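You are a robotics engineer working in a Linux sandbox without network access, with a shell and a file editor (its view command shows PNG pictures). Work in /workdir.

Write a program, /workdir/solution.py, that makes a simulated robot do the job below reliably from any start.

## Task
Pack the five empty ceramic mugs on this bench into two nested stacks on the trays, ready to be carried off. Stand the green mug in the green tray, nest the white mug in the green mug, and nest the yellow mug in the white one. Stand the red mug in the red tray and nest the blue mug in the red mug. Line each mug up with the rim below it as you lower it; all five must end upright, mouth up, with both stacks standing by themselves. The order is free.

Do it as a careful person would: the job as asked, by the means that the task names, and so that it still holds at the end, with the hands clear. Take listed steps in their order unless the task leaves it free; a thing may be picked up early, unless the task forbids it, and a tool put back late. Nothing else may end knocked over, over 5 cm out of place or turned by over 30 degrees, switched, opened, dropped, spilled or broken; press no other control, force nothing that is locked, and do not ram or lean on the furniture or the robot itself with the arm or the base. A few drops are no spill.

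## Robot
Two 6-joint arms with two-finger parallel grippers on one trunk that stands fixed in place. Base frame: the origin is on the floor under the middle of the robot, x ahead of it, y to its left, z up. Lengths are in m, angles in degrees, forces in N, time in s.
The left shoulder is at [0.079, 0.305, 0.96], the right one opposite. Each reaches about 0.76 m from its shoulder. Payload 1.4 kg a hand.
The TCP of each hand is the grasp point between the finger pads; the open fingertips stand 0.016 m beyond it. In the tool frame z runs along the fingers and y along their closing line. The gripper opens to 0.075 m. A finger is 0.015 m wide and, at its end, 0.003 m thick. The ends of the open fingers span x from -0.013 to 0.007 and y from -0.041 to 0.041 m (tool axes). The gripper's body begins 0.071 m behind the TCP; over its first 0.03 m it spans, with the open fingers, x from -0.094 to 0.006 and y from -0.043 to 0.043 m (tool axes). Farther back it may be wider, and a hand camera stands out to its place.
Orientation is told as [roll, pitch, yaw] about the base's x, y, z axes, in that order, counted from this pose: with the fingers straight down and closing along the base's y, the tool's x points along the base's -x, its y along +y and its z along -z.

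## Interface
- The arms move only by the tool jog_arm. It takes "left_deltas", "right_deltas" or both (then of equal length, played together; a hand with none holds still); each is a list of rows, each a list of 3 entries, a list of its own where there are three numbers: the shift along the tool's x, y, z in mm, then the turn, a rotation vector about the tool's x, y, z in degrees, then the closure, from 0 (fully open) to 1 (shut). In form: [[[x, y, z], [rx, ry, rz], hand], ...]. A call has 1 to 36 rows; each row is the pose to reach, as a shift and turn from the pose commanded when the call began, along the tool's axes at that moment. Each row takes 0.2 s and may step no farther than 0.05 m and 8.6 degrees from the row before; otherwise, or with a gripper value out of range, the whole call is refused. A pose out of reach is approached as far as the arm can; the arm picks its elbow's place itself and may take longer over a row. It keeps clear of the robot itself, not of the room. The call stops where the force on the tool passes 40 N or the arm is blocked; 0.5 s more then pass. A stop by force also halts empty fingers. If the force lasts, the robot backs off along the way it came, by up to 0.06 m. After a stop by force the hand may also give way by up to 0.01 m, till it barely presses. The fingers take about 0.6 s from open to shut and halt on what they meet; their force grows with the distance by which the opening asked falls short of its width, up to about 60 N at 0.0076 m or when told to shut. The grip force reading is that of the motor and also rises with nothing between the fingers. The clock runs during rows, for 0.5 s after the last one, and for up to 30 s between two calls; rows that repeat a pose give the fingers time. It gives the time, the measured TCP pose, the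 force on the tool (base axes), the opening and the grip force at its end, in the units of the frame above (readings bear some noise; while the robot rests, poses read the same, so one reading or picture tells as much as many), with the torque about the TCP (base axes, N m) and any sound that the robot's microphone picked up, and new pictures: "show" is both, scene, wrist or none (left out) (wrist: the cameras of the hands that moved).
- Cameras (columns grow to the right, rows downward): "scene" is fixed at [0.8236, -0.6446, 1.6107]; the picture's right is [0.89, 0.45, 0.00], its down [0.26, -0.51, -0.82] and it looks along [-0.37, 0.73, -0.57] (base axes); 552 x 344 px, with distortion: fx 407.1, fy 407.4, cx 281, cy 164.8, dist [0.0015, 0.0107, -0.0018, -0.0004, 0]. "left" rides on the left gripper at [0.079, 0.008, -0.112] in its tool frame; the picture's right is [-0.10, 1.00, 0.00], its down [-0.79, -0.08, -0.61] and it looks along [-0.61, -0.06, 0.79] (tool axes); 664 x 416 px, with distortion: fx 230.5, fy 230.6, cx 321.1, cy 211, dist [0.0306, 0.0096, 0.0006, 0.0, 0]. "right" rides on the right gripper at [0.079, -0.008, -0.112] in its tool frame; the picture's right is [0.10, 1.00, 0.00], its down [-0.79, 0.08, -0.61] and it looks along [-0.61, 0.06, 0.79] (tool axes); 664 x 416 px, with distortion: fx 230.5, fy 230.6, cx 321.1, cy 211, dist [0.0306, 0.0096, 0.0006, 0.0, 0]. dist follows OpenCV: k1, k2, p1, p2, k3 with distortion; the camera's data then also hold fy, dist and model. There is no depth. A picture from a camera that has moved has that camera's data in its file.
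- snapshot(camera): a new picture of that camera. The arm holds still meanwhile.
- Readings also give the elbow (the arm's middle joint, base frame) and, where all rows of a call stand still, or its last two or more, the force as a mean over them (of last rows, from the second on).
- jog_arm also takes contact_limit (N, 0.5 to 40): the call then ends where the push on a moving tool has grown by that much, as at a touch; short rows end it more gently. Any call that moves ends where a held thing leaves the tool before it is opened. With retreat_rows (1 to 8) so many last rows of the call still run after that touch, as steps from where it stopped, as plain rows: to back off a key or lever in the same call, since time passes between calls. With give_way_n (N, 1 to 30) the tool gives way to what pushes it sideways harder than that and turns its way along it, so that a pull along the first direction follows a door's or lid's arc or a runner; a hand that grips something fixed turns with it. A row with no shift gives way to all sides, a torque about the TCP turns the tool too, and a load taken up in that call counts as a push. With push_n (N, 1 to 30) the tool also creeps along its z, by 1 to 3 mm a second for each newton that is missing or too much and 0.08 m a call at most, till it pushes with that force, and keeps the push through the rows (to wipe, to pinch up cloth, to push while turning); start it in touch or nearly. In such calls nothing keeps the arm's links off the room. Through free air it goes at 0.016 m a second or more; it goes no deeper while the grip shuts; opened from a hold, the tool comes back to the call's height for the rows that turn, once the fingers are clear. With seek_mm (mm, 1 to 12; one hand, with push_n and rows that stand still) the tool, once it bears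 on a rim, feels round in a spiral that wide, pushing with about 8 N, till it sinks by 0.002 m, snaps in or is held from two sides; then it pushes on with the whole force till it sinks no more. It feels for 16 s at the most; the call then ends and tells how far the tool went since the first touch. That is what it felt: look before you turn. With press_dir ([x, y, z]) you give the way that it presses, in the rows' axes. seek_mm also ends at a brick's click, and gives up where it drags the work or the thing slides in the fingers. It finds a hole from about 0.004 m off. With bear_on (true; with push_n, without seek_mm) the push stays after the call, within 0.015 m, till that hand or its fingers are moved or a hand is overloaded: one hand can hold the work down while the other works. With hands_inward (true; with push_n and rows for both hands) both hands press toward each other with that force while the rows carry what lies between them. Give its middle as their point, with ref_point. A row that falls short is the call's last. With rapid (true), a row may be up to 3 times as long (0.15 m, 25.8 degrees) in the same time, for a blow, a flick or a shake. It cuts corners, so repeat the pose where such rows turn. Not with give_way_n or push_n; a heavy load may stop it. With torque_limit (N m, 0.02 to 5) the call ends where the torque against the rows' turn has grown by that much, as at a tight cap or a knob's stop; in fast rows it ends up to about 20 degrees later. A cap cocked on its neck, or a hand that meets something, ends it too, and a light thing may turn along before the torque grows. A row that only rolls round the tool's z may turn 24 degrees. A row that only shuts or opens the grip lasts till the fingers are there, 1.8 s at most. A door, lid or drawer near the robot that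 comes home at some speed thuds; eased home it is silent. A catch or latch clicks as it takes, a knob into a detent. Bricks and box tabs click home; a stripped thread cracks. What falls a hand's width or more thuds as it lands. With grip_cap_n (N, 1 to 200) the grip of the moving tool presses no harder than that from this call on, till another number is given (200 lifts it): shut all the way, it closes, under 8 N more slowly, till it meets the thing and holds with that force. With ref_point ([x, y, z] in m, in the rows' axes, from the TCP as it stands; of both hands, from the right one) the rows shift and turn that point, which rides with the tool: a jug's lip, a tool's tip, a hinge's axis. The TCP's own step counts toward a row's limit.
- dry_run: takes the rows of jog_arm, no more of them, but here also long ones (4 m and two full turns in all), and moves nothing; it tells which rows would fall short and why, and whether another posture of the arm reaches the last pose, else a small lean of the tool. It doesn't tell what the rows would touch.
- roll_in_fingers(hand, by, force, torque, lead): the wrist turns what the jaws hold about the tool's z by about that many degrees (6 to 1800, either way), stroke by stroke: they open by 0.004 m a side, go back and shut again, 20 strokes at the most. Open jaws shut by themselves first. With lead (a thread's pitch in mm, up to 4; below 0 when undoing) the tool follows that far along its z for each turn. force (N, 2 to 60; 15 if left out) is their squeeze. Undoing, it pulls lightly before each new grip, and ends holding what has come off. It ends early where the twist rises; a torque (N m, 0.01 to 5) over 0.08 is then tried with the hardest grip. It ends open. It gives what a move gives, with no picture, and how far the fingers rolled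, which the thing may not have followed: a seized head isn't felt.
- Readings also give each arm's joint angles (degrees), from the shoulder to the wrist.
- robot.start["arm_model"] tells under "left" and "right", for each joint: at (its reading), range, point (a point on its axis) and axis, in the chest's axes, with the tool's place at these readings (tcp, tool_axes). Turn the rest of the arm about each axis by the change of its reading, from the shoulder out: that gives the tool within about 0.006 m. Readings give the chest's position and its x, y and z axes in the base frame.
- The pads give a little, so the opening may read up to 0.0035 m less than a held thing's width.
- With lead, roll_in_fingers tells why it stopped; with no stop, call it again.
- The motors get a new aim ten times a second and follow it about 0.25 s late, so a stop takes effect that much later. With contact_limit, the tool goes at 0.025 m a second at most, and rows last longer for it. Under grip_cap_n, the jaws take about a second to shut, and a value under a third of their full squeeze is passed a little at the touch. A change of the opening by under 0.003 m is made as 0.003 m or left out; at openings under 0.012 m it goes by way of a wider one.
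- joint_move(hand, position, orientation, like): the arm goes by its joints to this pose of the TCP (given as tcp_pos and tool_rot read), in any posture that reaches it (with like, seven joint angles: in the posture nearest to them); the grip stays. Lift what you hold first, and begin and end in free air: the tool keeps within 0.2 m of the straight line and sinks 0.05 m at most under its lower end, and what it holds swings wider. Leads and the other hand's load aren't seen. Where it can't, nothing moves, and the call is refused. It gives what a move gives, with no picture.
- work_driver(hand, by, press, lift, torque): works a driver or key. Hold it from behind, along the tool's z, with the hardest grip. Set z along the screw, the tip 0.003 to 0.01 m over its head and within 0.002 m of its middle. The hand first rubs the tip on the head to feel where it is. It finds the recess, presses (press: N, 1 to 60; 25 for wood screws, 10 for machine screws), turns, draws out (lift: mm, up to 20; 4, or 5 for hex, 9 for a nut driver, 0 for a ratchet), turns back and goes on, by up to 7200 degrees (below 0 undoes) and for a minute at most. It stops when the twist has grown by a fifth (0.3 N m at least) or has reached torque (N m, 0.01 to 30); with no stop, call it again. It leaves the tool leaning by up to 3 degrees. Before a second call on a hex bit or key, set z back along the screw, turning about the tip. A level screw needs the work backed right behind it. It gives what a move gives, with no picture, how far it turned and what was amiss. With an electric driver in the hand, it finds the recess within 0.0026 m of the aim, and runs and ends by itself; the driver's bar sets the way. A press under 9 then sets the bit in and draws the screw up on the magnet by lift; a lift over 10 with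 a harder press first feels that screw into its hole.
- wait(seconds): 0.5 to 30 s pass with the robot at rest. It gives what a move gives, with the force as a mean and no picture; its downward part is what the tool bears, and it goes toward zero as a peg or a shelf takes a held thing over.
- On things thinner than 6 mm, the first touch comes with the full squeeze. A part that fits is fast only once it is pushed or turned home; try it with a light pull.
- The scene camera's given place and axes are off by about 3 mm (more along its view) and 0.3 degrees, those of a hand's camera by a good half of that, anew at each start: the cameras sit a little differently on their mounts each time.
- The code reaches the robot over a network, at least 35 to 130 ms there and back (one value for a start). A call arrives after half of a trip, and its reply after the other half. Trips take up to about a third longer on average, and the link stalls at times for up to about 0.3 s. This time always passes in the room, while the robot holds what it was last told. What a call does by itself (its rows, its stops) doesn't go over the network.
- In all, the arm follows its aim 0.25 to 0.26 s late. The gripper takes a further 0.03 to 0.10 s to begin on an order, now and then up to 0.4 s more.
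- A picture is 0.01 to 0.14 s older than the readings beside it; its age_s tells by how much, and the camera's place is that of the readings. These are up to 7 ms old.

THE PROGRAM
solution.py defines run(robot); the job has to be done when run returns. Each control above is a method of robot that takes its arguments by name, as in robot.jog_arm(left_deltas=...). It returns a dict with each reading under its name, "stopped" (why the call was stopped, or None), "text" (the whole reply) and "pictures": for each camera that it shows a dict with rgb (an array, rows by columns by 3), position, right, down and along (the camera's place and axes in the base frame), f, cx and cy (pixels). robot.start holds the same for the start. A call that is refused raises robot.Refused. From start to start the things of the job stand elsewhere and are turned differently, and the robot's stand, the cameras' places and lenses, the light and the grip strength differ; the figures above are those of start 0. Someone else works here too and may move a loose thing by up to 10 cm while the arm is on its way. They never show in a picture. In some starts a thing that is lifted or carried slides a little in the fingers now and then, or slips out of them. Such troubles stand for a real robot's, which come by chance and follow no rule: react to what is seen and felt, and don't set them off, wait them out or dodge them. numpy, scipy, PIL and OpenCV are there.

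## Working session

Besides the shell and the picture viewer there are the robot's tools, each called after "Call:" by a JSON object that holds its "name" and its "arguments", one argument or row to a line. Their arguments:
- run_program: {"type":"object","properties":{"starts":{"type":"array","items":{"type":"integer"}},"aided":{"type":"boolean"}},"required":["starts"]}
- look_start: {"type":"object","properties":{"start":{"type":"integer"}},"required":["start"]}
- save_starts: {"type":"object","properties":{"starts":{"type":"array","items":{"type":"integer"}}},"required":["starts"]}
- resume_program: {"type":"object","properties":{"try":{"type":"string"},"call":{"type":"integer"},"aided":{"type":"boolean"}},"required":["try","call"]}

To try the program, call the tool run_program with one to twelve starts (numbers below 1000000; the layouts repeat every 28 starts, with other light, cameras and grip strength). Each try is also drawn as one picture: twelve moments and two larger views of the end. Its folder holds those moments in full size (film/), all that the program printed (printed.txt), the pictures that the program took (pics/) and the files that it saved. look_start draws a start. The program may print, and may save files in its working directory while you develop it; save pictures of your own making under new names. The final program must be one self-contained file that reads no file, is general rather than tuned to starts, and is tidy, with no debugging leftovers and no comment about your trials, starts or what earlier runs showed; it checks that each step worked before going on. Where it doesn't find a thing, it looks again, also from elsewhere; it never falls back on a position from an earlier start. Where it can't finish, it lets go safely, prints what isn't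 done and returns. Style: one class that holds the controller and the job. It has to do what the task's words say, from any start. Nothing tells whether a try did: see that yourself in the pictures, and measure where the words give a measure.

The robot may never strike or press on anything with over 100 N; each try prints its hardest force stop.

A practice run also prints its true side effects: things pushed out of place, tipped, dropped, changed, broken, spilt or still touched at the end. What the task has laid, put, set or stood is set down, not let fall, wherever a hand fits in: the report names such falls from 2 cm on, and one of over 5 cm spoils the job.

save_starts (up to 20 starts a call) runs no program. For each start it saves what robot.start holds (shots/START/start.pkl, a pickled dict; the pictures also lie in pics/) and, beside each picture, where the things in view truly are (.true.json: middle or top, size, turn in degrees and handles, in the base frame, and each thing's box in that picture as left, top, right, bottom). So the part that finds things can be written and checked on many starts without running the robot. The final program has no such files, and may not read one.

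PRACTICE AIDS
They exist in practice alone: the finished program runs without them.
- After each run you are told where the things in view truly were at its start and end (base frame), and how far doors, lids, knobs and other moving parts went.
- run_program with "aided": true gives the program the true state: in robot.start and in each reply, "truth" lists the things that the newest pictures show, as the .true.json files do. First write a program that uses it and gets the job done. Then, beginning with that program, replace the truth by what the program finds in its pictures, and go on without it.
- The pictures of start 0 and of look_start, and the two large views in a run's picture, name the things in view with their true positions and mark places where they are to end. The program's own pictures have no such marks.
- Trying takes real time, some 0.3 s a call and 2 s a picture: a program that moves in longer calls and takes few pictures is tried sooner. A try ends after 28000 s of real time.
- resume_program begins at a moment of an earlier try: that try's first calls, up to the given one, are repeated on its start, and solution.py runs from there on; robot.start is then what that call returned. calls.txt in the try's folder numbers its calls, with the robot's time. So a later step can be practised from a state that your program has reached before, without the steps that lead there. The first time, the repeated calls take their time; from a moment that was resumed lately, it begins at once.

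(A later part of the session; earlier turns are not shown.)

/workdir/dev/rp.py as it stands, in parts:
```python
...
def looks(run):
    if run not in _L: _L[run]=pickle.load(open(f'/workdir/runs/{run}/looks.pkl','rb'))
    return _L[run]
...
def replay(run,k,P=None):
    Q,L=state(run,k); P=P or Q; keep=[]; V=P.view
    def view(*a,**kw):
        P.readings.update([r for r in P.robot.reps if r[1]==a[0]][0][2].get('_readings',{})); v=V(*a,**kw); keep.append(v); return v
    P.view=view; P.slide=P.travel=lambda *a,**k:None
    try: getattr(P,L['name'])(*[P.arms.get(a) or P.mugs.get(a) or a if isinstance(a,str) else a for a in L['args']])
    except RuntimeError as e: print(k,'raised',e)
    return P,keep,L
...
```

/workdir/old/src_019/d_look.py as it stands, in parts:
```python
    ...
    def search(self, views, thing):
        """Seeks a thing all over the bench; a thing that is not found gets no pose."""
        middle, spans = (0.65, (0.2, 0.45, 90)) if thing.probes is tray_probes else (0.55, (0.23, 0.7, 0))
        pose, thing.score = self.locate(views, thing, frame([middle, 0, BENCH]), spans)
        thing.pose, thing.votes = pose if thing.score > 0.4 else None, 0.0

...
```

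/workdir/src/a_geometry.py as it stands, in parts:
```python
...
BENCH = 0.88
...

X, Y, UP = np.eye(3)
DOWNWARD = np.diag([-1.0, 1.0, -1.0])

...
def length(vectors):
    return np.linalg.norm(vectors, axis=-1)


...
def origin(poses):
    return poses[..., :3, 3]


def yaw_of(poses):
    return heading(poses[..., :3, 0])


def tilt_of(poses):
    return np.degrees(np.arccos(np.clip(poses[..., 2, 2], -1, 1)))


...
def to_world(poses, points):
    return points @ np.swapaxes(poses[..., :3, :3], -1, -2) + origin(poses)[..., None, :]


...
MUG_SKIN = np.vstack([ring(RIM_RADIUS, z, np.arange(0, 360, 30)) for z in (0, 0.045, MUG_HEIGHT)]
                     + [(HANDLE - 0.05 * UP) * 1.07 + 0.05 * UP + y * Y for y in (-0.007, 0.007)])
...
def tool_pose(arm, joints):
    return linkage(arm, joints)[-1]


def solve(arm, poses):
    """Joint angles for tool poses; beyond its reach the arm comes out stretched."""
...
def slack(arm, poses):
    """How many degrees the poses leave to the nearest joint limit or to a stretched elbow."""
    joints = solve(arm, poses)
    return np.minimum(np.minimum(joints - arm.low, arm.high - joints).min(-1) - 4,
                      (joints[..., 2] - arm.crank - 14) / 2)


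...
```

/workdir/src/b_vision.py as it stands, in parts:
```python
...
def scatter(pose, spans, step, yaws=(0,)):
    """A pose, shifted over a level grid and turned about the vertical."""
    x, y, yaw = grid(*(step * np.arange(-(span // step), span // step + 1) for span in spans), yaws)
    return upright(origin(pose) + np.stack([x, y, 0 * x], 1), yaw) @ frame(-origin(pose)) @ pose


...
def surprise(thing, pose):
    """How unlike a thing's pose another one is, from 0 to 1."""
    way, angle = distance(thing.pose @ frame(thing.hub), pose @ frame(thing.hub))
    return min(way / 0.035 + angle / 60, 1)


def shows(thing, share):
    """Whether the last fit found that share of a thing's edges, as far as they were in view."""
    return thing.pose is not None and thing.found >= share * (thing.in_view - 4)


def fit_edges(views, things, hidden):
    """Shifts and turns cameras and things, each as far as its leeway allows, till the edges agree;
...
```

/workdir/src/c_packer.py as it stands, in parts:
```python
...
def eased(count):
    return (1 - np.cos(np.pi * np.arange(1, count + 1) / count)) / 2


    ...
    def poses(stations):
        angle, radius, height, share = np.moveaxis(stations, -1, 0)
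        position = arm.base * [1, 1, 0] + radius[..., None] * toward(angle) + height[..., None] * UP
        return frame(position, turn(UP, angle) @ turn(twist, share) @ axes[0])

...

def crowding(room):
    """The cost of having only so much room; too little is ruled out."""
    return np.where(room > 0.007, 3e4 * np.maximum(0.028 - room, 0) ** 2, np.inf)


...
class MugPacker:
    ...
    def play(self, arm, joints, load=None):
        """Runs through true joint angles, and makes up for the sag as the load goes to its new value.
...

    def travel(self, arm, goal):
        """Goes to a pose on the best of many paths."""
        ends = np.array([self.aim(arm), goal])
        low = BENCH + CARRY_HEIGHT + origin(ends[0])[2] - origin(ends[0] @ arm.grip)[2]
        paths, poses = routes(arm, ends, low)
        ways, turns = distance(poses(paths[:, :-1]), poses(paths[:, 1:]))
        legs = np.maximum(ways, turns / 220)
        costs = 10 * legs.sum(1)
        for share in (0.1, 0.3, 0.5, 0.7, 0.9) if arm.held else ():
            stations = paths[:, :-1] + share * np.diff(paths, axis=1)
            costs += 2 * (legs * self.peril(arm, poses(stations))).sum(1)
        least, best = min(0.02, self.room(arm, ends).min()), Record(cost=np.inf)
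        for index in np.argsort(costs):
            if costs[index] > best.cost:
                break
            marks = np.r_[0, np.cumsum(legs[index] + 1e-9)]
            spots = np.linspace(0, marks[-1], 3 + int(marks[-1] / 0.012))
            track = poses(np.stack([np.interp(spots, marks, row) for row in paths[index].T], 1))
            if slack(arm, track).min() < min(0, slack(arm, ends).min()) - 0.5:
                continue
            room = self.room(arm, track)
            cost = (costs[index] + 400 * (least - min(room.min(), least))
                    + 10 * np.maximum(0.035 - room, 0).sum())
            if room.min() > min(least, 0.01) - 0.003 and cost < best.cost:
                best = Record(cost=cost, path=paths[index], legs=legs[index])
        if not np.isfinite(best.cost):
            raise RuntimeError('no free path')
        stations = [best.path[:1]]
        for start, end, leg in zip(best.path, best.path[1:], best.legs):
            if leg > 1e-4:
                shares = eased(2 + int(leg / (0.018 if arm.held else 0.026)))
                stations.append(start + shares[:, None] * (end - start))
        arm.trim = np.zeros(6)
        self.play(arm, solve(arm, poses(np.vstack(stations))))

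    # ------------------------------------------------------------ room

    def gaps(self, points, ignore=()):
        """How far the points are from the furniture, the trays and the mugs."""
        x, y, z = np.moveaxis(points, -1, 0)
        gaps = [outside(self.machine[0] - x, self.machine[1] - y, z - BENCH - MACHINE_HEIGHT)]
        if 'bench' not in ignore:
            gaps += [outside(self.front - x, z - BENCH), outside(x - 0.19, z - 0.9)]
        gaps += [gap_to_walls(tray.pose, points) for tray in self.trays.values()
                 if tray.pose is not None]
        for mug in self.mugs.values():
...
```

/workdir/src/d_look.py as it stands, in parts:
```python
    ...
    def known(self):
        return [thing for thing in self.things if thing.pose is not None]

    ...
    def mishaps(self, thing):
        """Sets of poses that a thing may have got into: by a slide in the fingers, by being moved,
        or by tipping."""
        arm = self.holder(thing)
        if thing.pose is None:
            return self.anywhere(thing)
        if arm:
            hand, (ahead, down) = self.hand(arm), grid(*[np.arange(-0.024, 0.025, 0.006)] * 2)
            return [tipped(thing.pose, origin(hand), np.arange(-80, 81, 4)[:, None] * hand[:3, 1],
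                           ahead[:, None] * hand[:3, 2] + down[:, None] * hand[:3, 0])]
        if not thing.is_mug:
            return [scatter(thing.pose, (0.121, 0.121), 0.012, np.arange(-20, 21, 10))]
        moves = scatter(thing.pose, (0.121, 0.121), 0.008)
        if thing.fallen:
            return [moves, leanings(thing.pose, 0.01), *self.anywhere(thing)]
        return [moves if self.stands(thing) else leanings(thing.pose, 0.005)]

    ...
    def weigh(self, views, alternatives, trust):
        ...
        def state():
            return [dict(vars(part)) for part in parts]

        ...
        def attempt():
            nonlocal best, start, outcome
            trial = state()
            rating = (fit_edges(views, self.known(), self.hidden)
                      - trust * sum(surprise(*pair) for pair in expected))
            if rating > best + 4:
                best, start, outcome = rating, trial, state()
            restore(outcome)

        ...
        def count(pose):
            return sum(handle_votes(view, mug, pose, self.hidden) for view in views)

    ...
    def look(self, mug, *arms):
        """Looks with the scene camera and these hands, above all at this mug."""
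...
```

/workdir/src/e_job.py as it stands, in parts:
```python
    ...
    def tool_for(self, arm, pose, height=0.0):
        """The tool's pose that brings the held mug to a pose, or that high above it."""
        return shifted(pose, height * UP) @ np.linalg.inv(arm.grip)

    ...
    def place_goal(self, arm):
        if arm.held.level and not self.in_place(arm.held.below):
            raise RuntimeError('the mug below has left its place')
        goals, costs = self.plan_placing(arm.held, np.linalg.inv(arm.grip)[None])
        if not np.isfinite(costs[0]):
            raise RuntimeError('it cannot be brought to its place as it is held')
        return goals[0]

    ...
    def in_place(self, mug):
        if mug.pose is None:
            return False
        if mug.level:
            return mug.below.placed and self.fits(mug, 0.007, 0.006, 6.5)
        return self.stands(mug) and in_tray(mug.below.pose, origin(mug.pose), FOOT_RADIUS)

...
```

```bash
cd /workdir; cat src/e_job.py; cat dev/build.sh dev/hook_log.py dev/rp.py; ls runs | tail -20
```

```text
    # ------------------------------------------------------------ handling

    def rest(self, arm):
        if distance(self.aim(arm), self.outlook(arm))[0] > 0.04:
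            self.travel(arm, self.outlook(arm))

    def tool_for(self, arm, pose, height=0.0):
        """The tool's pose that brings the held mug to a pose, or that high above it."""
        return shifted(pose, height * UP) @ np.linalg.inv(arm.grip)

    def draw_back(self, arm, mug, by_handle):
        self.set_fingers(arm, OPEN)
        arm.held = None
        doors, _ = self.doorways(arm, mug, self.aim(arm)[None], by_handle, mug.pose[:3, 2])
        self.slide(arm, doors[0], 0.01)

    def approach(self, mug):
        """Brings the open fingers round the mug, following it if it is moved; gives the plan."""
        for _ in range(5):
            plan = self.plan(mug)
            if not plan:
                raise RuntimeError('there is no room to take it')
            arm, expected = plan.arm, mug.pose
            self.rest(self.other(arm))
            doors, _ = self.doorways(arm, mug, expected @ plan.grasp[None], plan.by_handle, expected[:3, 2])
            self.travel(arm, doors[0])
            self.look(mug, arm)
            way, angle = distance(expected, mug.pose)
            expected = mug.pose
            cost = self.effort(arm, (expected @ plan.grasp)[None], [mug.name])[0]
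            if way > 0.012 or angle > 12 or not np.isfinite(cost):
                continue
            self.reach(arm, expected @ plan.grasp)
            self.look(mug, arm)
            way, angle = distance(self.hand(arm), mug.pose @ plan.grasp)
            if way < 0.012 and angle < 15:
                if way > 0.004:
                    self.reach(arm, mug.pose @ plan.grasp)
                return plan
            self.draw_back(arm, mug, plan.by_handle)
        raise RuntimeError('the hand does not get to it')

    def lift(self, arm, height):
        poses = line(self.aim(arm), shifted(self.aim(arm), height * UP), 0.006)
        self.play(arm, solve(arm, poses), 1.0)

    def pick(self, mug, plan):
        arm = plan.arm
        self.set_fingers(arm, 0.0)
        least, most = (0.009, 0.017) if plan.by_handle else (0.002, 0.011)
        if not least < self.width(arm) < most:
            self.draw_back(arm, mug, plan.by_handle)
            raise RuntimeError('the fingers did not close on it')
        arm.held, arm.by_handle, mug.placed = mug, plan.by_handle, False
        arm.grip = np.linalg.inv(self.hand(arm)) @ mug.pose
        self.lift(arm, 0.025)
        self.look(mug, arm)

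    def lower(self, arm, depth):
        """Lowers the held mug onto what lies that far below it, and lets that take its weight."""
        self.slide(arm, shifted(self.aim(arm), -(depth + 0.002) * UP), 0.004)
        self.hold_still(arm, 7, 0.0)

    def let_go(self, arm):
        mug = arm.held
        self.draw_back(arm, mug, arm.by_handle)
        mug.leeway, mug.votes = self.freedom(mug, 0.005), 0.5 * np.exp(-0.5 * (SPINS / 20) ** 2)
        mug.fallen = False
        return mug

    def set_down(self, arm, goal):
        self.reach(arm, self.tool_for(arm, goal, 0.008))
        self.lower(arm, origin(self.hand(arm) @ arm.grip)[2] - origin(goal)[2] + 0.002)
        arm.held.pose = upright(origin(goal) * [1, 1, 0] + min(origin(goal)[2], BENCH + TRAY_FLOOR) * UP,
                                yaw_of(goal))
        self.look(self.let_go(arm), arm)

    def put_aside(self, arm):
        """Stands a held mug on a free spot of the bench, as upright as the hand can bring it."""
        mug = arm.held
        spots = np.vstack([origin(mug.pose) * [1, 1, 0] + BENCH * UP, self.spots])
        index, yaw, lean = grid(np.arange(len(spots)), np.arange(0, 360, 20), np.arange(-28, 29, 7))
        feet = spots[index] + FOOT_RADIUS * np.sin(np.radians(abs(lean)))[:, None] * UP
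        goals = upright(feet, yaw) @ frame(axes=turn(arm.grip[1, :3], lean))
        able = slack(arm, self.tool_for(arm, goals)) > 0
        goals, lean = goals[able], lean[able]
        swerve = wrap(yaw_of(goals) - heading(mug.arm.base - origin(goals)))
        costs = self.bench_costs(mug, goals) + (lean / 4) ** 2 + np.minimum(abs(swerve) / 15, 4)
        goals, costs = goals[np.isfinite(costs)], costs[np.isfinite(costs)]
        costs += self.grasp_costs(arm, mug, self.tool_for(arm, goals), arm.by_handle)
        if not np.isfinite(costs).any():
            raise RuntimeError('there is no free spot for it')
        self.travel(arm, self.tool_for(arm, goals[costs.argmin()], 0.025))
        self.set_down(arm, goals[costs.argmin()])

    def swivel(self, mug):
        """Turns a lying mug round on the bench, so that a hand can get at its rim."""
        plan = min((self.plan_swivel(arm, mug) for arm in self.arms.values()), key=lambda plan: plan.cost)
        if not np.isfinite(plan.cost):
            raise RuntimeError('it lies where no hand can turn it')
        arm = plan.arm
        self.rest(self.other(arm))
        self.travel(arm, shifted(bar_grasp(mug.pose, plan.flip, plan.pitch), 0.09 * UP))
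        self.set_fingers(arm, NARROW)
        for height in (0.045, 0.022, 0.008):
            self.look(mug, arm)
            goal = shifted(bar_grasp(mug.pose, plan.flip, plan.pitch), height * UP)
            if length((origin(goal) - origin(self.aim(arm)))[:2]) > 0.025 or not lies(mug):
                raise RuntimeError('it is not where it was')
            self.reach(arm, goal)
        self.slide(arm, shifted(goal, -0.009 * UP), 0.004)
        self.set_fingers(arm, 0.0)
        held = 0.005 < self.width(arm) < 0.018
        if held:
            moves = line(plan.middle, plan.goal, 0.012) @ np.linalg.inv(plan.middle)
            self.slide(arm, shifted(self.aim(arm), 0.003 * UP))
            self.play(arm, solve(arm, moves @ self.aim(arm)))
            mug.pose, mug.leeway = moves[-1] @ mug.pose, self.freedom(mug, 0.008)
        self.set_fingers(arm, NARROW)
        self.slide(arm, shifted(self.aim(arm), 0.09 * UP))
        self.set_fingers(arm, OPEN)
        if not held:
            raise RuntimeError('the fingers did not close on its handle')
        self.look(mug, arm)

    def carry(self, arm, find_goal, height):
        """Brings the held mug above its goal, anew if it slides or the goal is moved on the way."""
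        goal = find_goal()
        for _ in range(4):
            self.travel(arm, self.tool_for(arm, goal, height))
            self.look(arm.held, arm)
            goal = find_goal()
            miss = origin(arm.held.pose) - origin(goal) - height * UP
            if length(miss[:2]) < 0.02 and abs(miss[2]) < 0.028 and tilt_of(arm.held.pose) < 8:
                return goal
        raise RuntimeError('it does not hold still in the fingers')

    def bench_goal(self, arm, goal):
        if not np.isfinite(self.effort(arm, self.tool_for(arm, goal)[None], [arm.held.name]) +
                           crowding(self.mug_room(arm.held, goal[None])))[0]:
            raise RuntimeError('it cannot be set down as planned')
        return goal

    def place_goal(self, arm):
        if arm.held.level and not self.in_place(arm.held.below):
            raise RuntimeError('the mug below has left its place')
        goals, costs = self.plan_placing(arm.held, np.linalg.inv(arm.grip)[None])
        if not np.isfinite(costs[0]):
            raise RuntimeError('it cannot be brought to its place as it is held')
        return goals[0]

    def fits(self, mug, beside, above, lean):
        """Whether a mug is within so much of its seat and of standing upright."""
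        miss = origin(mug.pose) - origin(nested(mug, yaw_of(mug.pose)))
        return length(miss[:2]) < beside and -0.02 < miss[2] < above and tilt_of(mug.pose) < lean

    def in_place(self, mug):
        if mug.pose is None:
            return False
        if mug.level:
            return mug.below.placed and self.fits(mug, 0.007, 0.006, 6.5)
        return self.stands(mug) and in_tray(mug.below.pose, origin(mug.pose), FOOT_RADIUS)

    def line_up(self, arm, yaw):
        """Hovers the held mug just above the rim below it; tells whether it came to be centred."""
        mug = arm.held
        for gap in [0.01] + 5 * [0.005]:
            self.sink(arm, self.tool_for(arm, nested(mug, yaw), SEAT_DEPTH + gap))
            self.look(mug, arm, self.other(arm))
            if not self.in_place(mug.below) or not self.fits(mug, 0.02, 0.03, 8):
                return False
            if self.fits(mug, 0.0012, SEAT_DEPTH + 0.009, 2):
                break
        return self.fits(mug, 0.003, SEAT_DEPTH + 0.012, 4)

    def nest(self, arm):
        """Lowers the held mug into the one below, and lets go once it is seen to sit in it."""
        mug, arms = arm.held, (arm, self.other(arm))
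        for attempt in range(4):
            goal = self.carry(arm, lambda: self.place_goal(arm), 0.03)
            if not attempt:
                self.watch(self.other(arm), mug)
                self.look(mug, *arms)
            if self.line_up(arm, yaw_of(goal)):
                self.lower(arm, (origin(mug.pose) - seat_in(mug.below.pose))[2])
                self.look(mug, *arms)
                if self.fits(mug, 0.0028 + attempt / 5000, (2 * mug.level + attempt - 1) / 1000, 4):
                    self.look(self.let_go(arm), *arms)
                    return
            self.lift(arm, 0.025)
            self.look(mug, *arms)
        raise RuntimeError('it does not sink into the mug below')

    def settle(self, mug):
        """Notes a mug as placed if it is, and then takes its height from its seat."""
        if not self.in_place(mug) or tilt_of(mug.pose) > 4 + mug.failures / 2:
            raise RuntimeError('it has not stayed upright in its place')
        mug.placed = True
        if mug.level:
            mug.pose = shifted(mug.pose, (seat_in(mug.below.pose) - origin(mug.pose)) * UP)

    # ------------------------------------------------------------ the job

    def advance(self, mug):
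        """Carries a mug once: into its place, to where it offers its handle, or out of the way."""
        if lies(mug) and not self.plan(mug):
            self.swivel(mug)
        plan = self.approach(mug)
        arm = plan.arm
        self.pick(mug, plan)
        if not plan.by_handle:
            self.set_down(arm, self.carry(arm, lambda: self.bench_goal(arm, plan.goal), 0.025))
            mug.turns += 1
        elif not mug.level:
            self.set_down(arm, self.carry(arm, lambda: self.place_goal(arm), 0.045))
            self.settle(mug)
        elif mug.below.placed:
            self.nest(arm)
            self.settle(mug)
        else:
            self.put_aside(arm)

    def empty_hand(self, arm):
        """Frees a hand after a setback. If no spot can be reached, the mug goes straight down."""
        mug = arm.held
        for _ in range(3):
            if self.grips(arm):
                try:
                    self.lift(arm, 0.02)
                    self.look(mug, arm)
                    self.put_aside(arm)
                except self.setbacks as setback:
                    print(f'Setback in putting the {mug.name} aside: {setback}')
        if self.grips(arm):
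            depths = np.arange(0, 0.4, 0.002)
            skins = to_world(shifted(self.hand(arm) @ arm.grip, -depths[:, None] * UP), MUG_SKIN)
            self.lower(arm, depths[(self.gaps(skins, [mug.name]).min(-1) < 0).argmax()])
            self.let_go(arm)
        elif arm.held:
            # It has slipped out. The hand keeps clear of where it is likely to have landed.
            last = self.hand(arm) @ arm.grip
            mug.pose = upright(origin(last) * [1, 1, 0] + BENCH * UP, yaw_of(last))
            self.draw_back(arm, mug, False)
            self.rest(arm)
            mug.pose, mug.fallen = None, True
        elif arm.opening != OPEN:
            self.set_fingers(arm, OPEN)

    def next_mug(self):
        """The lowest mug of a stack that is not in its place, or one that has to come off it first.
        Of the two stacks, the one that has failed less comes first."""
        due = []
        for name in ('right', 'left'):
            mugs = [self.mugs[colour] for colour in STACKS[name] if not self.mugs[colour].placed]
            if mugs and mugs[0].pose is not None:
                while len(mugs) > 1 and mugs[1].pose is not None and self.fits(mugs[1], 0.04, 0.04, 90):
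                    mugs.pop(0)
                due.append(mugs[0])
        return min((mug for mug in due if mug.failures < MOST_FAILURES), key=lambda mug: mug.failures, default=None)

    def pack(self):
        """Works till a look with both hands clear shows nothing more that can be done."""
        went_well = True
        for step in range(MOST_STEPS + 1):
            mug = None
            try:
                if not went_well or not self.next_mug() or step == MOST_STEPS:
                    for arm in self.arms.values():
                        self.empty_hand(arm)
                    self.review()
                mug = self.next_mug()
                if not mug or step == MOST_STEPS:
                    return
                self.advance(mug)
                went_well = True
            except self.setbacks as setback:
                print(f'Setback with the {mug.name if mug else "hands"}: {setback}')
                went_well = False
                if mug:
                    mug.failures += 1

    def run(self):
        try:
            self.survey()
        except self.setbacks as setback:
            print('Nothing is done:', setback)
            return
        self.pack()
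        undone = [mug.name for mug in self.mugs.values() if not mug.placed]
        print('Not in place: ' + ', '.join(undone) if undone else 'Both stacks stand.')


def run(robot):
    MugPacker(robot).run()
cd /workdir; cat src/a_geometry.py <(printf '\n\n') src/b_vision.py <(printf '\n\n') src/c_packer.py src/d_look.py src/e_job.py $1 > solution.py; python3 -c "import ast;ast.parse(open('solution.py').read())"


# ---- development logging
import pickle,copy,traceback,time as _t
np.set_printoptions(precision=1,suppress=True,linewidth=200)
LOG=open('log.txt','w'); LOOKS=[]; STATE=Record(clock=0,n=0,reps=[],depth=0,pics=0)
def say(*a): print(*a,file=LOG,flush=True)
class Spy:
    def __init__(s,r): s.r=r; s.start=r.start; s.Refused=r.Refused
    def __getattr__(s,k):
        def call(**kw):
            rep=getattr(s.r,k)(**kw); STATE.n+=1; STATE.clock=rep.get('clock')
            if k=='snapshot': STATE.reps.append((STATE.n,kw['camera'],{**rep,'_readings':{a:b for a,b in STATE.P.readings.items() if a not in('pictures','text','truth')},'pictures':{c:{a:b for a,b in p.items() if a!='rgb'} for c,p in rep['pictures'].items()}}))
            if rep.get('stopped'): say('   STOP',STATE.n,rep['stopped'])
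            return rep
        return call
def true_mugs(reps):
    return [t for n,c,r in reps for t in r.get('truth',[]) if t['name']=='mug']
def wrap_method(name,brief=None):
    f=getattr(MugPacker,name)
    def g(self,*a,**k):
        say(f'{STATE.n:3} '+' '*STATE.depth+name,brief(self,*a) if brief else ''); STATE.depth+=1
        try: return f(self,*a,**k)
        except RuntimeError as e: say('    '+' '*STATE.depth+'! '+name,e); raise
        finally: STATE.depth-=1
    setattr(MugPacker,name,g)
def wrap_look(name):
    f=getattr(MugPacker,name)
    def g(self,*a,**k):
        before=pickle.dumps({k:v for k,v in plain(self).items()}); STATE.reps=[]; old={c:m.pose for c,m in self.mugs.items()}; t=_t.process_time()
        try: return f(self,*a,**k)
        finally:
            args=[getattr(x,'colour',None) or getattr(x,'name',None) or x for x in a]
            LOOKS.append(dict(name=name,args=args,before=before,after=pickle.dumps(plain(self)),reps=STATE.reps))
            s=f'{STATE.n:3} '+' '*STATE.depth+f'{name}#{len(LOOKS)-1} {_t.process_time()-t:.0f}s'
            for c,m in self.mugs.items():
                if m.pose is not None and old[c] is not None:
                    w,an=distance(old[c],m.pose)
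                    if w>.003 or an>5: s+=f' {c}~{1000*w:.0f}mm/{an:.0f}°'
            if name!='look': s+=' '+' '.join(f'{c[0]}{m.found:.0f}/{m.in_view}'+'P'*bool(m.placed)+('F%.0f'%tilt_of(m.pose))*m.fallen if m.pose is not None else c+'?' for c,m in self.mugs.items())
            for arm in self.arms.values():
                if arm.held: m=arm.held; s+=f' held w{1000*self.width(arm):.1f} tilt{tilt_of(m.pose):.1f} z{1000*(origin(m.pose)[2]-BENCH):.0f} e{m.found:.0f}/{m.in_view} pitch{180-tilt_of(np.linalg.inv(arm.grip)):.0f}'
            for m in self.mugs.values():
                if m.level and not m.placed and m.pose is not None and m.below.pose is not None and length(origin(m.pose)-seat_in(m.below.pose))<.05: s+=f' {m.colour}-seat {1000*(origin(m.pose)-seat_in(m.below.pose))} t{tilt_of(m.pose):.1f}'
            say(s)
    setattr(MugPacker,name,g)
def plain(self):
    D={k:v for k,v in vars(self).items() if k not in('robot','readings','setbacks') and not callable(v)}
    D['readings']={k:v for k,v in self.readings.items() if k not in('pictures','text','truth')}
    D=copy.deepcopy(D)
    for t in D['things']: t.probes=t.probes.__name__; t.outline=t.outline.__name__
    return D
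for n in('look','survey','review'): wrap_look(n)
wrap_method('advance',lambda s,m:m.colour)
wrap_method('pick',lambda s,m,p:f"{p.arm.name} {'handle' if p.by_handle else 'rim'} pitch {180-tilt_of(p.grasp):.0f} at {origin(m.pose)[:2]*100} yaw {yaw_of(m.pose):.0f} to {origin(p.goal)[:2]*100} yaw {yaw_of(p.goal):.0f}")
for n in('set_down','put_aside','nest','lower','let_go','watch','empty_hand','swivel'):
    if hasattr(MugPacker,n): wrap_method(n)
def run(robot):
    t=_t.time(); c=_t.process_time()
    STATE.P=MugPacker(Spy(robot))
    try: STATE.P.run()
    except Exception: say(traceback.format_exc()[-700:]); print(traceback.format_exc()[-150:])
    finally: say('end',STATE.n,STATE.clock,f'{_t.time()-t:.0f}s cpu {_t.process_time()-c:.0f}s'); pickle.dump(LOOKS,open('looks.pkl','wb'))
"""replay of logged looks"""
import sys,time,pickle,glob
from PIL import Image
exec(''.join(open('/workdir/src/'+f).read()+'\n' for f in('a_geometry.py','b_vision.py','c_packer.py','d_look.py','e_job.py')))
np.set_printoptions(precision=1,suppress=True,linewidth=200)
_L={}
def looks(run):
    if run not in _L: _L[run]=pickle.load(open(f'/workdir/runs/{run}/looks.pkl','rb'))
    return _L[run]
class Rb:
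    def __init__(s,run,reps): s.run=run; s.reps=list(reps)
    def snapshot(s,camera):
        k=[i for i,r in enumerate(s.reps) if r[1]==camera][0]; n,c,r=s.reps[k]
        if sum(r[1]==camera for r in s.reps)>1: s.reps.pop(k)
        order=[q[0] for L in looks(s.run) for q in L['reps']]
        f=[x for x in sorted(glob.glob(f'/workdir/runs/{s.run}/pics/*.png'),key=lambda x:int(x.split('/')[-1].split('_')[0])) if '/000_' not in x][order.index(n):]
        assert c in f[0].split('/')[-1]
        return {**r,'pictures':{c:{**r['pictures'][c],'rgb':np.array(Image.open(f[0]).convert('RGB'))}}}
def state(run,k,which='before'):
    L=looks(run)[k]; P=MugPacker.__new__(MugPacker); vars(P).update(pickle.loads(L[which])); P.robot=Rb(run,L['reps'])
    for t in [*P.mugs.values(),*P.trays.values()]:
        t.probes=globals()[t.probes]
        if hasattr(t,'outline'): t.outline=globals()[t.outline]
    P.setbacks=(RuntimeError,); P.things=[*P.trays.values(),*(P.mugs[c] for c in PAINTS)]
    if not hasattr(P,'brink'): P.brink=0 if P.spots is None else P.spots[:,0].min()-.02
    return P,L
def replay(run,k,P=None):
    Q,L=state(run,k); P=P or Q; keep=[]; V=P.view
    def view(*a,**kw):
        P.readings.update([r for r in P.robot.reps if r[1]==a[0]][0][2].get('_readings',{})); v=V(*a,**kw); keep.append(v); return v
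    P.view=view; P.slide=P.travel=lambda *a,**k:None
    try: getattr(P,L['name'])(*[P.arms.get(a) or P.mugs.get(a) or a if isinstance(a,str) else a for a in L['args']])
    except RuntimeError as e: print(k,'raised',e)
    return P,keep,L
def truth(L):
    out=[]
    for n,c,r in L['reps']:
        for t in r.get('truth',[]):
            if t['name']=='mug' and t not in out: out.append(t)
    return out
def true_of(L,m):
    mid=to_world(m.pose,np.array([[0,0,.0475]]))[0]; T=truth(L)
    if not T: return None,None
    M=[np.array(t['centre'])-.0188*toward(t['yaw']) for t in T]; i=np.argmin([length(x-mid) for x in M]); return M[i],T[i]
def tile(P,v,centre=None,half=.13,size=400,edges=()):
    if centre is None: s=1; M=np.array([[1.,0,0],[0,1,0]]); wh=v.rgb.shape[1::-1]
    else:
        p=project(v,centre); s=size/2/(v.focal[0]*half/max(to_local(v.pose,centre)[2],.1)); up=unit(project(v,centre+.01*UP)-p)
        R=np.array([[-up[1],up[0]],[-up[0],-up[1]]])*s; M=np.c_[R,size/2-R@p]; wh=(size,size)
    im=cv2.warpAffine((v.rgb**.75*255).astype(np.uint8),M,wh,flags=cv2.INTER_CUBIC)
    m=cv2.warpAffine((v.free_depth<9).astype(np.uint8),M,wh); cv2.drawContours(im,cv2.findContours(m,cv2.RETR_LIST,cv2.CHAIN_APPROX_SIMPLE)[0],-1,(0,255,255),1)
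    def dots(px,c,r=1):
        for q in px: cv2.circle(im,tuple(np.clip(M@[*q,1],-9e3,9e3).round().astype(int).tolist()),r if centre is not None else 0,c,-1)
    for g in P.mugs.values():
        if g.pose is None: continue
        dots(project(v,to_world(g.pose,HANDLE)),(255,128,0))
        pts,rates,off,cl=find_edges(v,g,.001,P.hidden); px=project(v,pts) if len(pts) else np.zeros((0,2)); good=(cl>.5)&(abs(off)<.5)
        dots(px[good],(0,255,0) if g.colour!='green' else (255,255,0)); dots(px[~good],(255,0,255))
    for t in P.trays.values():
        if t.pose is not None: dots(project(v,to_world(t.pose,WALL_POINTS)+TRAY_HEIGHT*UP),(255,255,255))
    return im
def sheet(tiles,cols,name='dev/s.png'):
    H=max(t.shape[0] for t in tiles); W=max(t.shape[1] for t in tiles); tiles=[np.pad(t,((0,H-t.shape[0]),(0,W-t.shape[1]),(0,0))) for t in tiles]; tiles+=[tiles[0]*0]*(-len(tiles)%cols)
    Image.fromarray(np.vstack([np.hstack(tiles[j:j+cols]) for j in range(0,len(tiles),cols)])).save('/workdir/'+name)
if __name__=='__main__':
    # run colour half k k k
    run,col,half=sys.argv[1:4]; tiles=[]
    for k in map(int,sys.argv[4:]):
        P,V,L=replay(run,k)
        for v in V: tiles.append(tile(P,v,None if col=='-' else origin(P.mugs[col].pose)+(.01 if origin(P.mugs[col].pose)[2]>.95 else .05)*UP,float(half))); cv2.putText(tiles[-1],str(k),(4,18),0,.6,(255,255,255),2)
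    sheet(tiles,4 if col!='-' else 2)
029_start14
029_start20
030_start112
030_start114
030_start115
030_start116
030_start118
030_start119
030_start120
030_start121
030_start14
034_start122
034_start123
034_start124
034_start125
034_start126
034_start127
034_start128
034_start129
034_start130
```

```bash
cd /workdir; ls runs/034_start124 | head; cat > dev/tshare.py <<'EOF'
import sys,re,os; sys.path.insert(0,'/workdir/dev')
from rp import *
rows=[]
for run in sorted(os.listdir('/workdir/runs')):
    if not re.search(sys.argv[1],run) or not os.path.exists(f'/workdir/runs/{run}/looks.pkl'): continue
    for k,L in enumerate(looks(run)):
        D=pickle.loads(L['after'])
        for c,t in D['trays'].items():
            if t.pose is not None: rows.append((t.found/max(t.in_view-4,1),run,k,c,t.found,t.in_view,[a.held.colour for a in D['arms'].values() if a.held]))
    _L=None
rows.sort(key=lambda r:r[0])
S=np.array([r[0] for r in rows]); print(len(S),np.percentile(S,[1,2,5,10,25,50])*100)
for r in [r for r in rows if r[1]!='034_start124'][:25]: print('%.2f %s %d %s %.0f/%d %s'%r)
print([ '%d:%.2f'%(r[2],r[0]) for r in sorted(rows,key=lambda r:r[2]) if r[1]=='034_start124' and r[3]=='red'][:30])
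EOF
python3 dev/tshare.py '^03'
```

```text
calls.txt
film
film.png
log.txt
looks.pkl
pics
printed.txt
solution.py
2356 [ 6.7 18.5 39.3 45.6 59.3 72.4]
0.18 034_start130 41 green 8/46 ['white']
0.22 034_start130 42 green 10/49 ['white']
0.24 034_start123 62 green 5/25 ['yellow']
0.24 034_start130 43 green 11/48 ['white']
0.25 034_start130 45 green 11/46 []
0.25 034_start130 44 green 11/48 ['white']
0.29 034_start130 35 green 11/41 ['green']
0.31 034_start130 36 green 12/44 []
0.31 034_start123 52 green 9/32 ['white']
0.32 034_start123 53 green 9/32 ['white']
0.32 034_start123 57 green 6/24 ['yellow']
0.32 030_start120 53 green 10/36 ['white']
0.33 030_start115 93 green 13/43 ['white']
0.33 034_start123 60 green 6/23 []
0.33 034_start130 54 green 9/32 ['yellow']
0.33 034_start130 52 green 9/32 ['yellow']
0.33 034_start130 38 green 12/40 []
0.33 030_start115 95 green 14/46 ['white']
0.34 034_start130 53 green 9/31 ['yellow']
0.34 030_start115 108 green 14/44 ['white']
0.35 030_start115 96 green 15/46 ['white']
0.35 030_start115 94 green 14/45 ['white']
0.35 034_start130 48 green 14/43 ['yellow']
0.35 030_start115 103 green 14/43 ['white']
0.35 030_start118 14 green 9/29 []
['0:0.74', '1:0.88', '2:0.91', '3:0.82', '4:0.74', '5:0.74', '6:0.79', '7:0.87', '8:0.86', '9:0.12', '10:0.14', '11:0.07', '12:0.09', '13:0.07', '14:0.07', '15:0.10', '16:0.07', '17:0.05', '18:0.05', '19:0.15', '20:0.10', '21:0.12', '22:0.10', '23:0.06', '24:0.06', '25:0.06', '26:0.06', '27:0.06', '28:0.06', '29:0.06']
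```

```bash
cd /workdir; cat dev/slides.py dev/tpath.py dev/par.sh; grep -c . runs/034_*/log.txt; sed -n 1,60p runs/034_start124/log.txt | cut -c1-170
```

```text
"""changes of the grip between looks"""
import sys,re; sys.path.insert(0,'/workdir/dev')
from bench import *
n=0
for run in sorted(os.listdir('runs')):
    if not re.match(sys.argv[1],run) or not os.path.exists(f'runs/{run}/looks.pkl'): continue
    Ls=looks(run); step=0
    for k in range(1,len(Ls)):
        A,_=state(run,k,'before'); B,_=state(run,k,'after'); Z,_=state(run,k-1,'after')
        for name,a in A.arms.items():
            b=B.arms[name]
            if a.held and b.held:
                step=step+1 if Z.arms[name].held else 0
                g0,g1=np.linalg.inv(a.grip),np.linalg.inv(b.grip); w,an=distance(g0,g1)
                drop=1000*(to_world(B.hand(b)@a.grip,MUG_SKIN)[:,2].min()-to_world(b.held.pose,MUG_SKIN)[:,2].min())
                n+=step==1
                if (w>.007 or an>6) : print(run,k,a.held.colour,'handle' if a.by_handle else 'rim','step',step,'d',1000*(origin(g1)-origin(g0)),'rot',turn_vector(g1[:3,:3]@g0[:3,:3].T),'drop %.0f'%drop,'sag %.0f'%(1000*(origin(A.aim(a))-origin(A.hand(a)))[2]))
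print(n,'carries')
"""laden paths of logged runs with the present planner"""
import sys,re; sys.path.insert(0,'/workdir/dev')
from bench import *
for run in sys.argv[1:]:
    prev=False
    for k,L in enumerate(looks(run)):
        P,_=state(run,k,'after'); arm=[a for a in P.arms.values() if a.held]
        if arm and not prev and arm[0].by_handle:
            a=arm[0]; m=a.held; rows=[]; P.play=lambda a,j,load=None: rows.append(j); t=time.process_time()
            try:
                P.travel(a,P.tool_for(a,P.place_goal(a),0.03 if m.level else 0.045))
                poses=tool_pose(a,rows[0]); tr=origin(poses@a.grip)
                print(run,k,m.colour,f'{time.process_time()-t:.1f}s room {1000*P.room(a,poses).min():.0f} n{len(tr)} h',' '.join('%.0f'%(100*(z-BENCH)) for z in tr[::2,2]))
            except RuntimeError as e: print(run,k,m.colour,e)
        prev=bool(arm)
# par.sh script args... : two processes
s=$1; shift; printf '%s\n' "$@" | OMP_NUM_THREADS=1 OPENBLAS_NUM_THREADS=1 xargs -P 2 -n 1 python3 $s
runs/034_start122/log.txt:90
runs/034_start123/log.txt:132
runs/034_start124/log.txt:143
runs/034_start125/log.txt:113
runs/034_start126/log.txt:113
runs/034_start127/log.txt:118
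runs/034_start128/log.txt:120
runs/034_start129/log.txt:119
runs/034_start130/log.txt:99
  7 survey#0 17s g167/228 w89/123 y156/238 r200/240 b134/156
  7 advance red
 10  look#1 1s
 14  look#2 1s
 14  pick right rim pitch 45 at [ 59.7 -11.5] yaw 60 to [ 54.3 -11.9] yaw 141
 18   look#3 1s red~23mm/2° held w6.8 tilt1.7 z22 e94/130 pitch45
 21  look#4 1s red~55mm/81° held w6.5 tilt0.3 z28 e87/125 pitch45
 21  set_down 
 25   lower 
 27   let_go 
 31   look#5 3s red~9mm/9°
 31 advance red
 34  look#6 2s
 40  look#7 2s
 40  pick right handle pitch 65 at [ 55.1 -11.6] yaw 147 to [76.9 -3. ] yaw -153
 44   look#8 2s red~13mm/2° held w13.7 tilt1.7 z13 e97/118 pitch65
 47  look#9 3s red~190mm/66° held w13.7 tilt26.5 z15 e73/122 pitch91
     ! advance it cannot be brought to its place as it is held
 47 empty_hand 
 47 empty_hand 
 50  look#10 3s red~15mm/1° held w13.7 tilt27.8 z29 e79/131 pitch92
 50  put_aside 
 51   set_down 
 53    lower 
 55    let_go 
 59    look#11 2s
 64 review#12 4s g159/220 w88/118 y166/238 r202/240 b133/156
 64 advance green
 67  look#13 2s
 71  look#14 2s
 71  pick left rim pitch 35 at [53.5 21.1] yaw 90 to [54.3 36.1] yaw 172
 75   look#15 5s green~20mm/1° held w5.7 tilt1.0 z19 e66/125 pitch35
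 78  look#16 3s green~144mm/82° held w5.7 tilt2.2 z16 e49/106 pitch35
 78  set_down 
 82   lower 
 84   let_go 
 88   look#17 3s green~4mm/9°
 88 advance green
 91  look#18 4s
 95  look#19 2s
 95  pick left handle pitch 55 at [54.6 36.1] yaw -179 to [69.4 23. ] yaw 174
 99   look#20 4s green~10mm/1° held w13.7 tilt1.3 z10 e35/105 pitch54
102  look#21 4s green~201mm/9° held w13.7 tilt0.6 z54 e59/112 pitch55
102  set_down 
104   lower 
106   let_go 
110   look#22 5s
110 advance white
113  look#23 2s
117  look#24 3s
117  pick left rim pitch 55 at [62.2 53.2] yaw -99 to [62.2 53.2] yaw -143
121   look#25 4s white~18mm/3° held w7.2 tilt3.4 z17 e62/90 pitch51
124  look#26 2s white~5mm/43° held w7.2 tilt2.1 z21 e54/79 pitch52
124  set_down 
128   lower 
130   let_go 
134   look#27 3s white~3mm/6°
134 advance white
137  look#28 2s
141  look#29 2s
```

```bash
cd /workdir; python3 - <<'EOF'
import re
def sub(f,a,b):
    s=open(f).read(); assert s.count(a)==1,(f,a,s.count(a)); open(f,'w').write(s.replace(a,b))
sub('src/d_look.py',"""            rating = (fit_edges(views, self.known(), self.hidden)
                      - trust * sum(surprise(*pair) for pair in expected))
""","""            rating = fit_edges(views, self.known(), self.hidden) - trust * sum(
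                surprise(thing, pose) * (1 if thing.is_mug else 0.25) for thing, pose in expected)
""")
sub('src/d_look.py',"""            return [scatter(thing.pose, (0.121, 0.121), 0.012, np.arange(-20, 21, 10))]""",
"""            return [scatter(thing.pose, (0.121, 0.121), 0.012, np.arange(-30, 31, 10))]""")
sub('src/e_job.py',"""        if arm.held.level and not self.in_place(arm.held.below):
            raise RuntimeError('the mug below has left its place')
""","""        below = arm.held.below
        if not (self.in_place(below) if below.is_mug else shows(below, 0.2)):
            raise RuntimeError(f'the {below.name} has left its place')
""")
sub('src/c_packer.py',"""    def travel(self, arm, goal):
        \"\"\"Goes to a pose on the best of many paths.\"\"\"
        ends""","""    def best_route(self, arm, goal):
        \"\"\"The best of many paths to a pose: short, clear of things, and safe for a held mug.\"\"\"
        ends""")
s=open('src/c_packer.py').read()
a=s.index("        for index in np.argsort(costs):\n            if costs[index] > best.cost:"); b=s.index("    # ------------------------------------------------------------ room")
s=s[:a]+'''        for index in np.argsort(costs):
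            if costs[index] > best.cost:
                break
            route = make_route(paths[index], legs[index], poses)
            if slack(arm, route.track).min() < min(0, slack(arm, ends).min()) - 0.5:
                continue
            room = self.room(arm, route.track)
            route.cost = (costs[index] + 400 * (least - min(room.min(), least))
                          + 10 * np.maximum(0.035 - room, 0).sum())
            if room.min() > min(least, 0.01) - 0.003 and route.cost < best.cost:
                best = route
        if not np.isfinite(best.cost):
            raise RuntimeError('there is no free path')
        return best

    def travel(self, arm, goal, wary=False):
        """Goes to a pose, and tells whether it went all the way. If wary, it halts short of
        anything that the held mug would meet if it had slid down in the fingers."""
        route = self.best_route(arm, goal)
        marks = route.marks
        if wary:
            skins = to_world(route.track @ arm.grip, MUG_SKIN) - SLIDES[:, None, None, None] * UP
            meets = self.gaps(skins, ['bench', arm.held.name]).min((0, 2)) < 0.008
            halts = route.spots[:-1][meets[1:] & ~meets[:-1]]
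            marks = np.minimum(marks, min(halts[halts > 0.02], default=np.inf))
        step = 0.014 if arm.held else 0.026
        spots = [start + leg * eased(2 + int(leg / step))
                 for start, leg in zip(marks, np.diff(marks)) if leg > 1e-4]
        arm.trim = np.zeros(6)
        self.play(arm, solve(arm, route.poses(np.concatenate([[0], *spots]))))
        return marks[-1] == route.marks[-1]

'''+s[b:]
s=s.replace('''def crowding(room):''','''def make_route(path, legs, poses):
    """A path by its length: the marks of its stations, its poses anywhere, and a close track."""
    route = Record(marks=np.r_[0, np.cumsum(legs + 1e-9)])
    route.poses = lambda spots: poses(np.stack([np.interp(spots, route.marks, row) for row in path.T], 1))
    route.spots = np.linspace(0, route.marks[-1], 3 + int(route.marks[-1] / 0.012))
    route.track = route.poses(route.spots)
    return route


def crowding(room):''')
open('src/c_packer.py','w').write(s)
sub('src/a_geometry.py',"""
X, Y, UP = np.eye(3)""","""SLIDES = np.array([0.025, 0.05])  # how much lower a mug may hang after a slide in the fingers

X, Y, UP = np.eye(3)""")
sub('src/e_job.py',"""        for _ in range(4):
            self.travel(arm, self.tool_for(arm, goal, height))
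            self.look(arm.held, arm)
            goal = find_goal()
            miss = origin(arm.held.pose) - origin(goal) - height * UP
            if length(miss[:2]) < 0.02 and abs(miss[2]) < 0.028 and tilt_of(arm.held.pose) < 8:
                return goal
""","""        for leg in range(7):
            arrived = self.travel(arm, self.tool_for(arm, goal, height), wary=leg < 3)
            self.look(arm.held, arm)
            goal = find_goal()
            miss = origin(arm.held.pose) - origin(goal) - height * UP
            if (arrived and length(miss[:2]) < 0.02 and abs(miss[2]) < 0.028
                    and tilt_of(arm.held.pose) < 8):
                return goal
""")
EOF
cat > dev/t1.py <<'EOF'
import sys; sys.path.insert(0,'/workdir/dev')
from rp import *
for k in (9,10,11,12,13,49):
    t=time.process_time(); P,V,L=replay('034_start124',k); r=P.trays['red']
    print(k,L['name'],origin(r.pose)[:2]*100,'%.0f'%yaw_of(r.pose),'%.0f/%d'%(r.found,r.in_view),'%.0fs'%(time.process_time()-t))
EOF
python3 dev/t1.py; cat dev/bench.py
```

```text
9 look [78.   0.4] 82 4/38 7s
10 look [84.5  2.7] 100 25/46 7s
11 look [84.6  2.6] 101 22/43 4s
12 review [84.3  2.5] 101 45/76 8s
13 look [84.6  2.4] 100 36/49 5s
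49 look [84.6  2.7] 100 32/49 16s
"""errors of logged looks against the truth"""
import sys; sys.path.insert(0,'/workdir/dev')
from rp import *
import os
COL=['green','white','yellow','red','blue']
_T={}
def true_track(run):
    """per look: colour -> truth entry (identified by continuity with the estimates)"""
    if run in _T: return _T[run]
    from scipy.optimize import linear_sum_assignment as lsa
    out=[]
    for k,L in enumerate(looks(run)):
        P,_=state(run,k,'after'); T=[]
        for n,c,r in L['reps'][-3:]:
            for t in r.get('truth',[]):
                if t['name']=='mug' and all(length(np.array(t['centre'])-u['centre'])>.01 for u in T): T.append(t)
        cs=[c for c in COL if P.mugs[c].pose is not None]
        if not T or not cs: out.append({}); continue
        est=np.array([to_world(P.mugs[c].pose,np.array([[.0188,0,.0475]]))[0] for c in cs])
        D=length(est[:,None]-np.array([t['centre'] for t in T]))
        i,j=lsa(D); out.append({cs[a]:T[b] for a,b in zip(i,j) if D[a,b]<.13})
    _T[run]=out; return out
def true_mid(t):
    c=np.array(t['centre']); h=np.array(t['handles'][0])-c if t.get('handles') else None
    if t.get('tilt',0)<3 or h is None: return c-.0188*toward(t['yaw'])
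    # handle point lies level with the centre in the mug's frame (about)
    return c-.0188*unit(h)
def errors(P,T):
    E={}
    for c,t in T.items():
        m=P.mugs[c]
        if m.pose is None: continue
        E[c]=(1000*(to_world(m.pose,np.array([[0,0,.0475]]))[0]-true_mid(t)),tilt_of(m.pose)-t.get('tilt',0),wrap(yaw_of(m.pose)-t['yaw']),t.get('tilt',0))
    return E
def report(run,k,P,L,T,lim=7):
    E=errors(P,T); bad=[]
    if not E: return bad
    med=np.median([e[0] for e in E.values()],0)
    for c,(d,dt,dy,t) in E.items():
        focus=L['name']!='look' or c==L['args'][0] or P.mugs[L['args'][0]].below is P.mugs[c]
        if length(d-med)>(lim if focus else 12) or abs(dt)>5 or (focus and abs(dy)>18): bad.append(f'{c[0]}{"*" if any(a.held is P.mugs[c] for a in P.arms.values()) else ""}:{length(d-med):.0f}mm t{dt:+.0f}({t}) y{dy:+.0f}')
    return bad
RUNS=sorted(r for r in os.listdir('/workdir/runs') if os.path.exists(f'/workdir/runs/{r}/looks.pkl') and r>='017')
if __name__=='__main__':
    for run in sys.argv[1:] or RUNS:
        TT=true_track(run); s=[]
        for k,L in enumerate(looks(run)):
            P,_=state(run,k,'after'); b=report(run,k,P,L,TT[k])
            if b: s.append(f'#{k} '+' '.join(b))
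        print(run,len(TT),len(s),' | '.join(s)[:520])
```

```bash
cd /workdir; cat > dev/tpath.py <<'EOF'
"""laden paths of logged runs with the present planner"""
import sys,re; sys.path.insert(0,'/workdir/dev')
from bench import *
for run in sys.argv[1:]:
    prev=False
    for k,L in enumerate(looks(run)):
        P,_=state(run,k,'after'); arm=[a for a in P.arms.values() if a.held]
        if arm and not prev and arm[0].by_handle:
            a=arm[0]; m=a.held; rows=[]; t=time.process_time(); s=''
            def play(a,j,load=None): rows.append(j); a.wanted=j[-1]-a.bias
            P.play=play
            try:
                for leg in range(5):
                    goal=P.tool_for(a,P.place_goal(a),0.03 if m.level else 0.045)
                    ok=P.travel(a,goal,leg<3)
                    poses=tool_pose(a,rows[-1]); tr=origin(poses@a.grip)
                    s+=f' | r{1000*P.room(a,poses).min():.0f} n{len(tr)} h '+' '.join('%.0f'%(100*(z-BENCH)) for z in tr[::4,2])+f' left {100*length(tr[-1]-origin(goal@a.grip)):.0f}'
                    if ok: break
                print(run[-3:],k,m.colour,f'{time.process_time()-t:.0f}s x{100*(origin(m.pose)[0]-P.front):.0f}',s)
            except RuntimeError as e: print(run,k,m.colour,e)
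        prev=bool(arm)
EOF
bash dev/par.sh dev/tpath.py 034_start12{2,3,4,5,6,7,8,9}
```

```text
122 8 red 3s x6  | r24 n8 h 2 5 left 17 | r26 n18 h 5 6 6 6 5 left 0
122 13 blue 2s x28  | r23 n24 h 2 3 4 10 12 12 left 8 | r23 n11 h 12 13 13 left 0
122 28 green 3s x7  | r25 n10 h 3 6 6 left 17 | r27 n16 h 6 6 6 5 left 0
122 33 white 2s x17  | r24 n27 h 2 3 3 6 11 12 12 left 10 | r24 n8 h 12 12 left 0
122 41 yellow 3s x6  | r20 n29 h 2 3 4 10 17 20 20 21 left 9 | r20 n9 h 21 22 22 left 0
123 8 red 3s x6  | r25 n13 h 3 3 5 6 left 16 | r26 n15 h 6 6 6 5 left 0
123 18 blue 2s x11  | r24 n28 h 3 3 3 3 6 12 13 left 9 | r27 n12 h 13 13 13 left 0
123 28 green 4s x6  | r15 n7 h 2 5 left 16 | r23 n22 h 5 5 5 5 5 5 left 0
123 38 green 3s x7  | r24 n7 h 3 6 left 18 | r27 n18 h 6 6 6 6 5 left 0
123 48 white 3s x9  | r-5 n16 h 0 2 4 6 left 15 | r26 n13 h 7 7 12 12 left 9 | r22 n9 h 12 12 13 left 0
123 62 yellow 3s x8  | r22 n25 h 2 4 9 16 19 20 21 left 9 | r22 n10 h 21 22 22 left 0
124 8 red 3s x8  | r24 n15 h 2 3 3 6 left 15 | r25 n15 h 6 6 6 5 left 0
124 20 green 3s x7  | r24 n7 h 2 6 left 19 | r25 n19 h 6 6 6 6 6 left 0
124 30 white 2s x15  | r25 n25 h 3 3 3 4 10 12 12 left 9 | r23 n8 h 12 12 left 0
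124 39 yellow 3s x11  | r19 n27 h 2 3 4 10 17 21 22 left 10 | r26 n10 h 22 22 22 left 0
034_start124 48 red the red tray has left its place
125 8 red 3s x7  | r26 n10 h 3 6 6 left 18 | r26 n17 h 6 6 6 6 5 left 0
125 18 blue 2s x22  | r26 n27 h 3 3 3 7 12 12 12 left 9 | r23 n12 h 12 12 12 left 0
125 35 green 3s x10  | r22 n20 h 2 3 4 5 5 left 15 | r24 n16 h 5 5 6 6 left 0
125 41 white 2s x27  | r19 n26 h 3 3 3 3 8 12 12 left 9 | r22 n9 h 12 12 13 left 0
125 55 yellow 3s x10  | r23 n25 h 2 4 8 14 19 22 22 left 13 | r26 n13 h 22 22 22 22 left 0
126 3 red 3s x6  | r23 n19 h 2 3 3 3 5 left 16 | r25 n16 h 5 5 5 5 left 0
126 14 blue 3s x10  | r3 n9 h 1 4 6 left 19 | r20 n9 h 6 8 11 left 13 | r20 n14 h 11 13 13 13 left 0
126 18 green 2s x6  | r24 n13 h 2 3 5 6 left 17 | r26 n16 h 6 6 6 6 left 0
126 23 white 3s x18  | r24 n28 h 2 3 5 8 11 13 13 left 13 | r27 n13 h 13 13 13 13 left 0
126 37 yellow 2s x7  | r24 n24 h 2 4 9 14 19 22 left 12 | r26 n13 h 22 22 22 22 left 0
126 51 blue 3s x7  | r-9 n11 h -0 2 6 left 20 | r20 n8 h 7 9 left 13 | r20 n13 h 11 13 13 13 left 0
127 8 red 3s x10  | r23 n12 h 2 3 5 left 14 | r23 n13 h 5 5 5 5 left 0
127 18 blue 2s x11  | r25 n19 h 3 4 8 11 13 left 14 | r27 n12 h 13 13 13 left 0
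127 27 green 2s x15  | r26 n16 h 3 3 5 9 left 14 | r30 n17 h 9 9 9 6 5 left 0
127 37 white 2s x17  | r22 n28 h 2 3 3 4 10 11 12 left 9 | r23 n11 h 12 12 13 left 0
127 52 yellow 2s x13  | r24 n21 h 2 5 11 18 22 22 left 12 | r26 n13 h 22 22 22 22 left 0
128 3 red 3s x10  | r25 n19 h 3 3 3 5 6 left 16 | r27 n16 h 6 6 6 5 left 0
128 8 blue 2s x32  | r22 n21 h 2 3 3 6 11 12 left 10 | r21 n8 h 12 12 left 0
128 23 green 4s x7  | r23 n18 h 2 3 4 5 5 left 13 | r26 n7 h 5 8 left 14 | r32 n14 h 8 8 6 5 left 0
128 33 white 2s x15  | r24 n20 h 2 4 7 11 13 left 13 | r27 n13 h 13 13 13 13 left 0
128 63 yellow 3s x11  | r23 n25 h 2 4 8 14 19 22 22 left 13 | r26 n13 h 22 22 22 22 left 0
129 3 red 2s x9  | r25 n22 h 3 3 3 3 6 6 left 13 | r24 n13 h 6 6 6 5 left 0
129 13 blue 2s x14  | r25 n30 h 3 3 3 3 5 11 12 12 left 11 | r24 n10 h 12 12 12 left 0
129 38 green 3s x11  | r25 n10 h 3 6 5 left 17 | r25 n18 h 5 5 5 5 5 left 0
129 43 white 2s x13  | r22 n21 h 2 3 3 8 11 12 left 12 | r26 n14 h 12 12 13 13 left 0
129 63 yellow 2s x11  | r23 n34 h 2 3 3 3 4 10 17 21 22 left 9 | r24 n8 h 22 22 left 0
```

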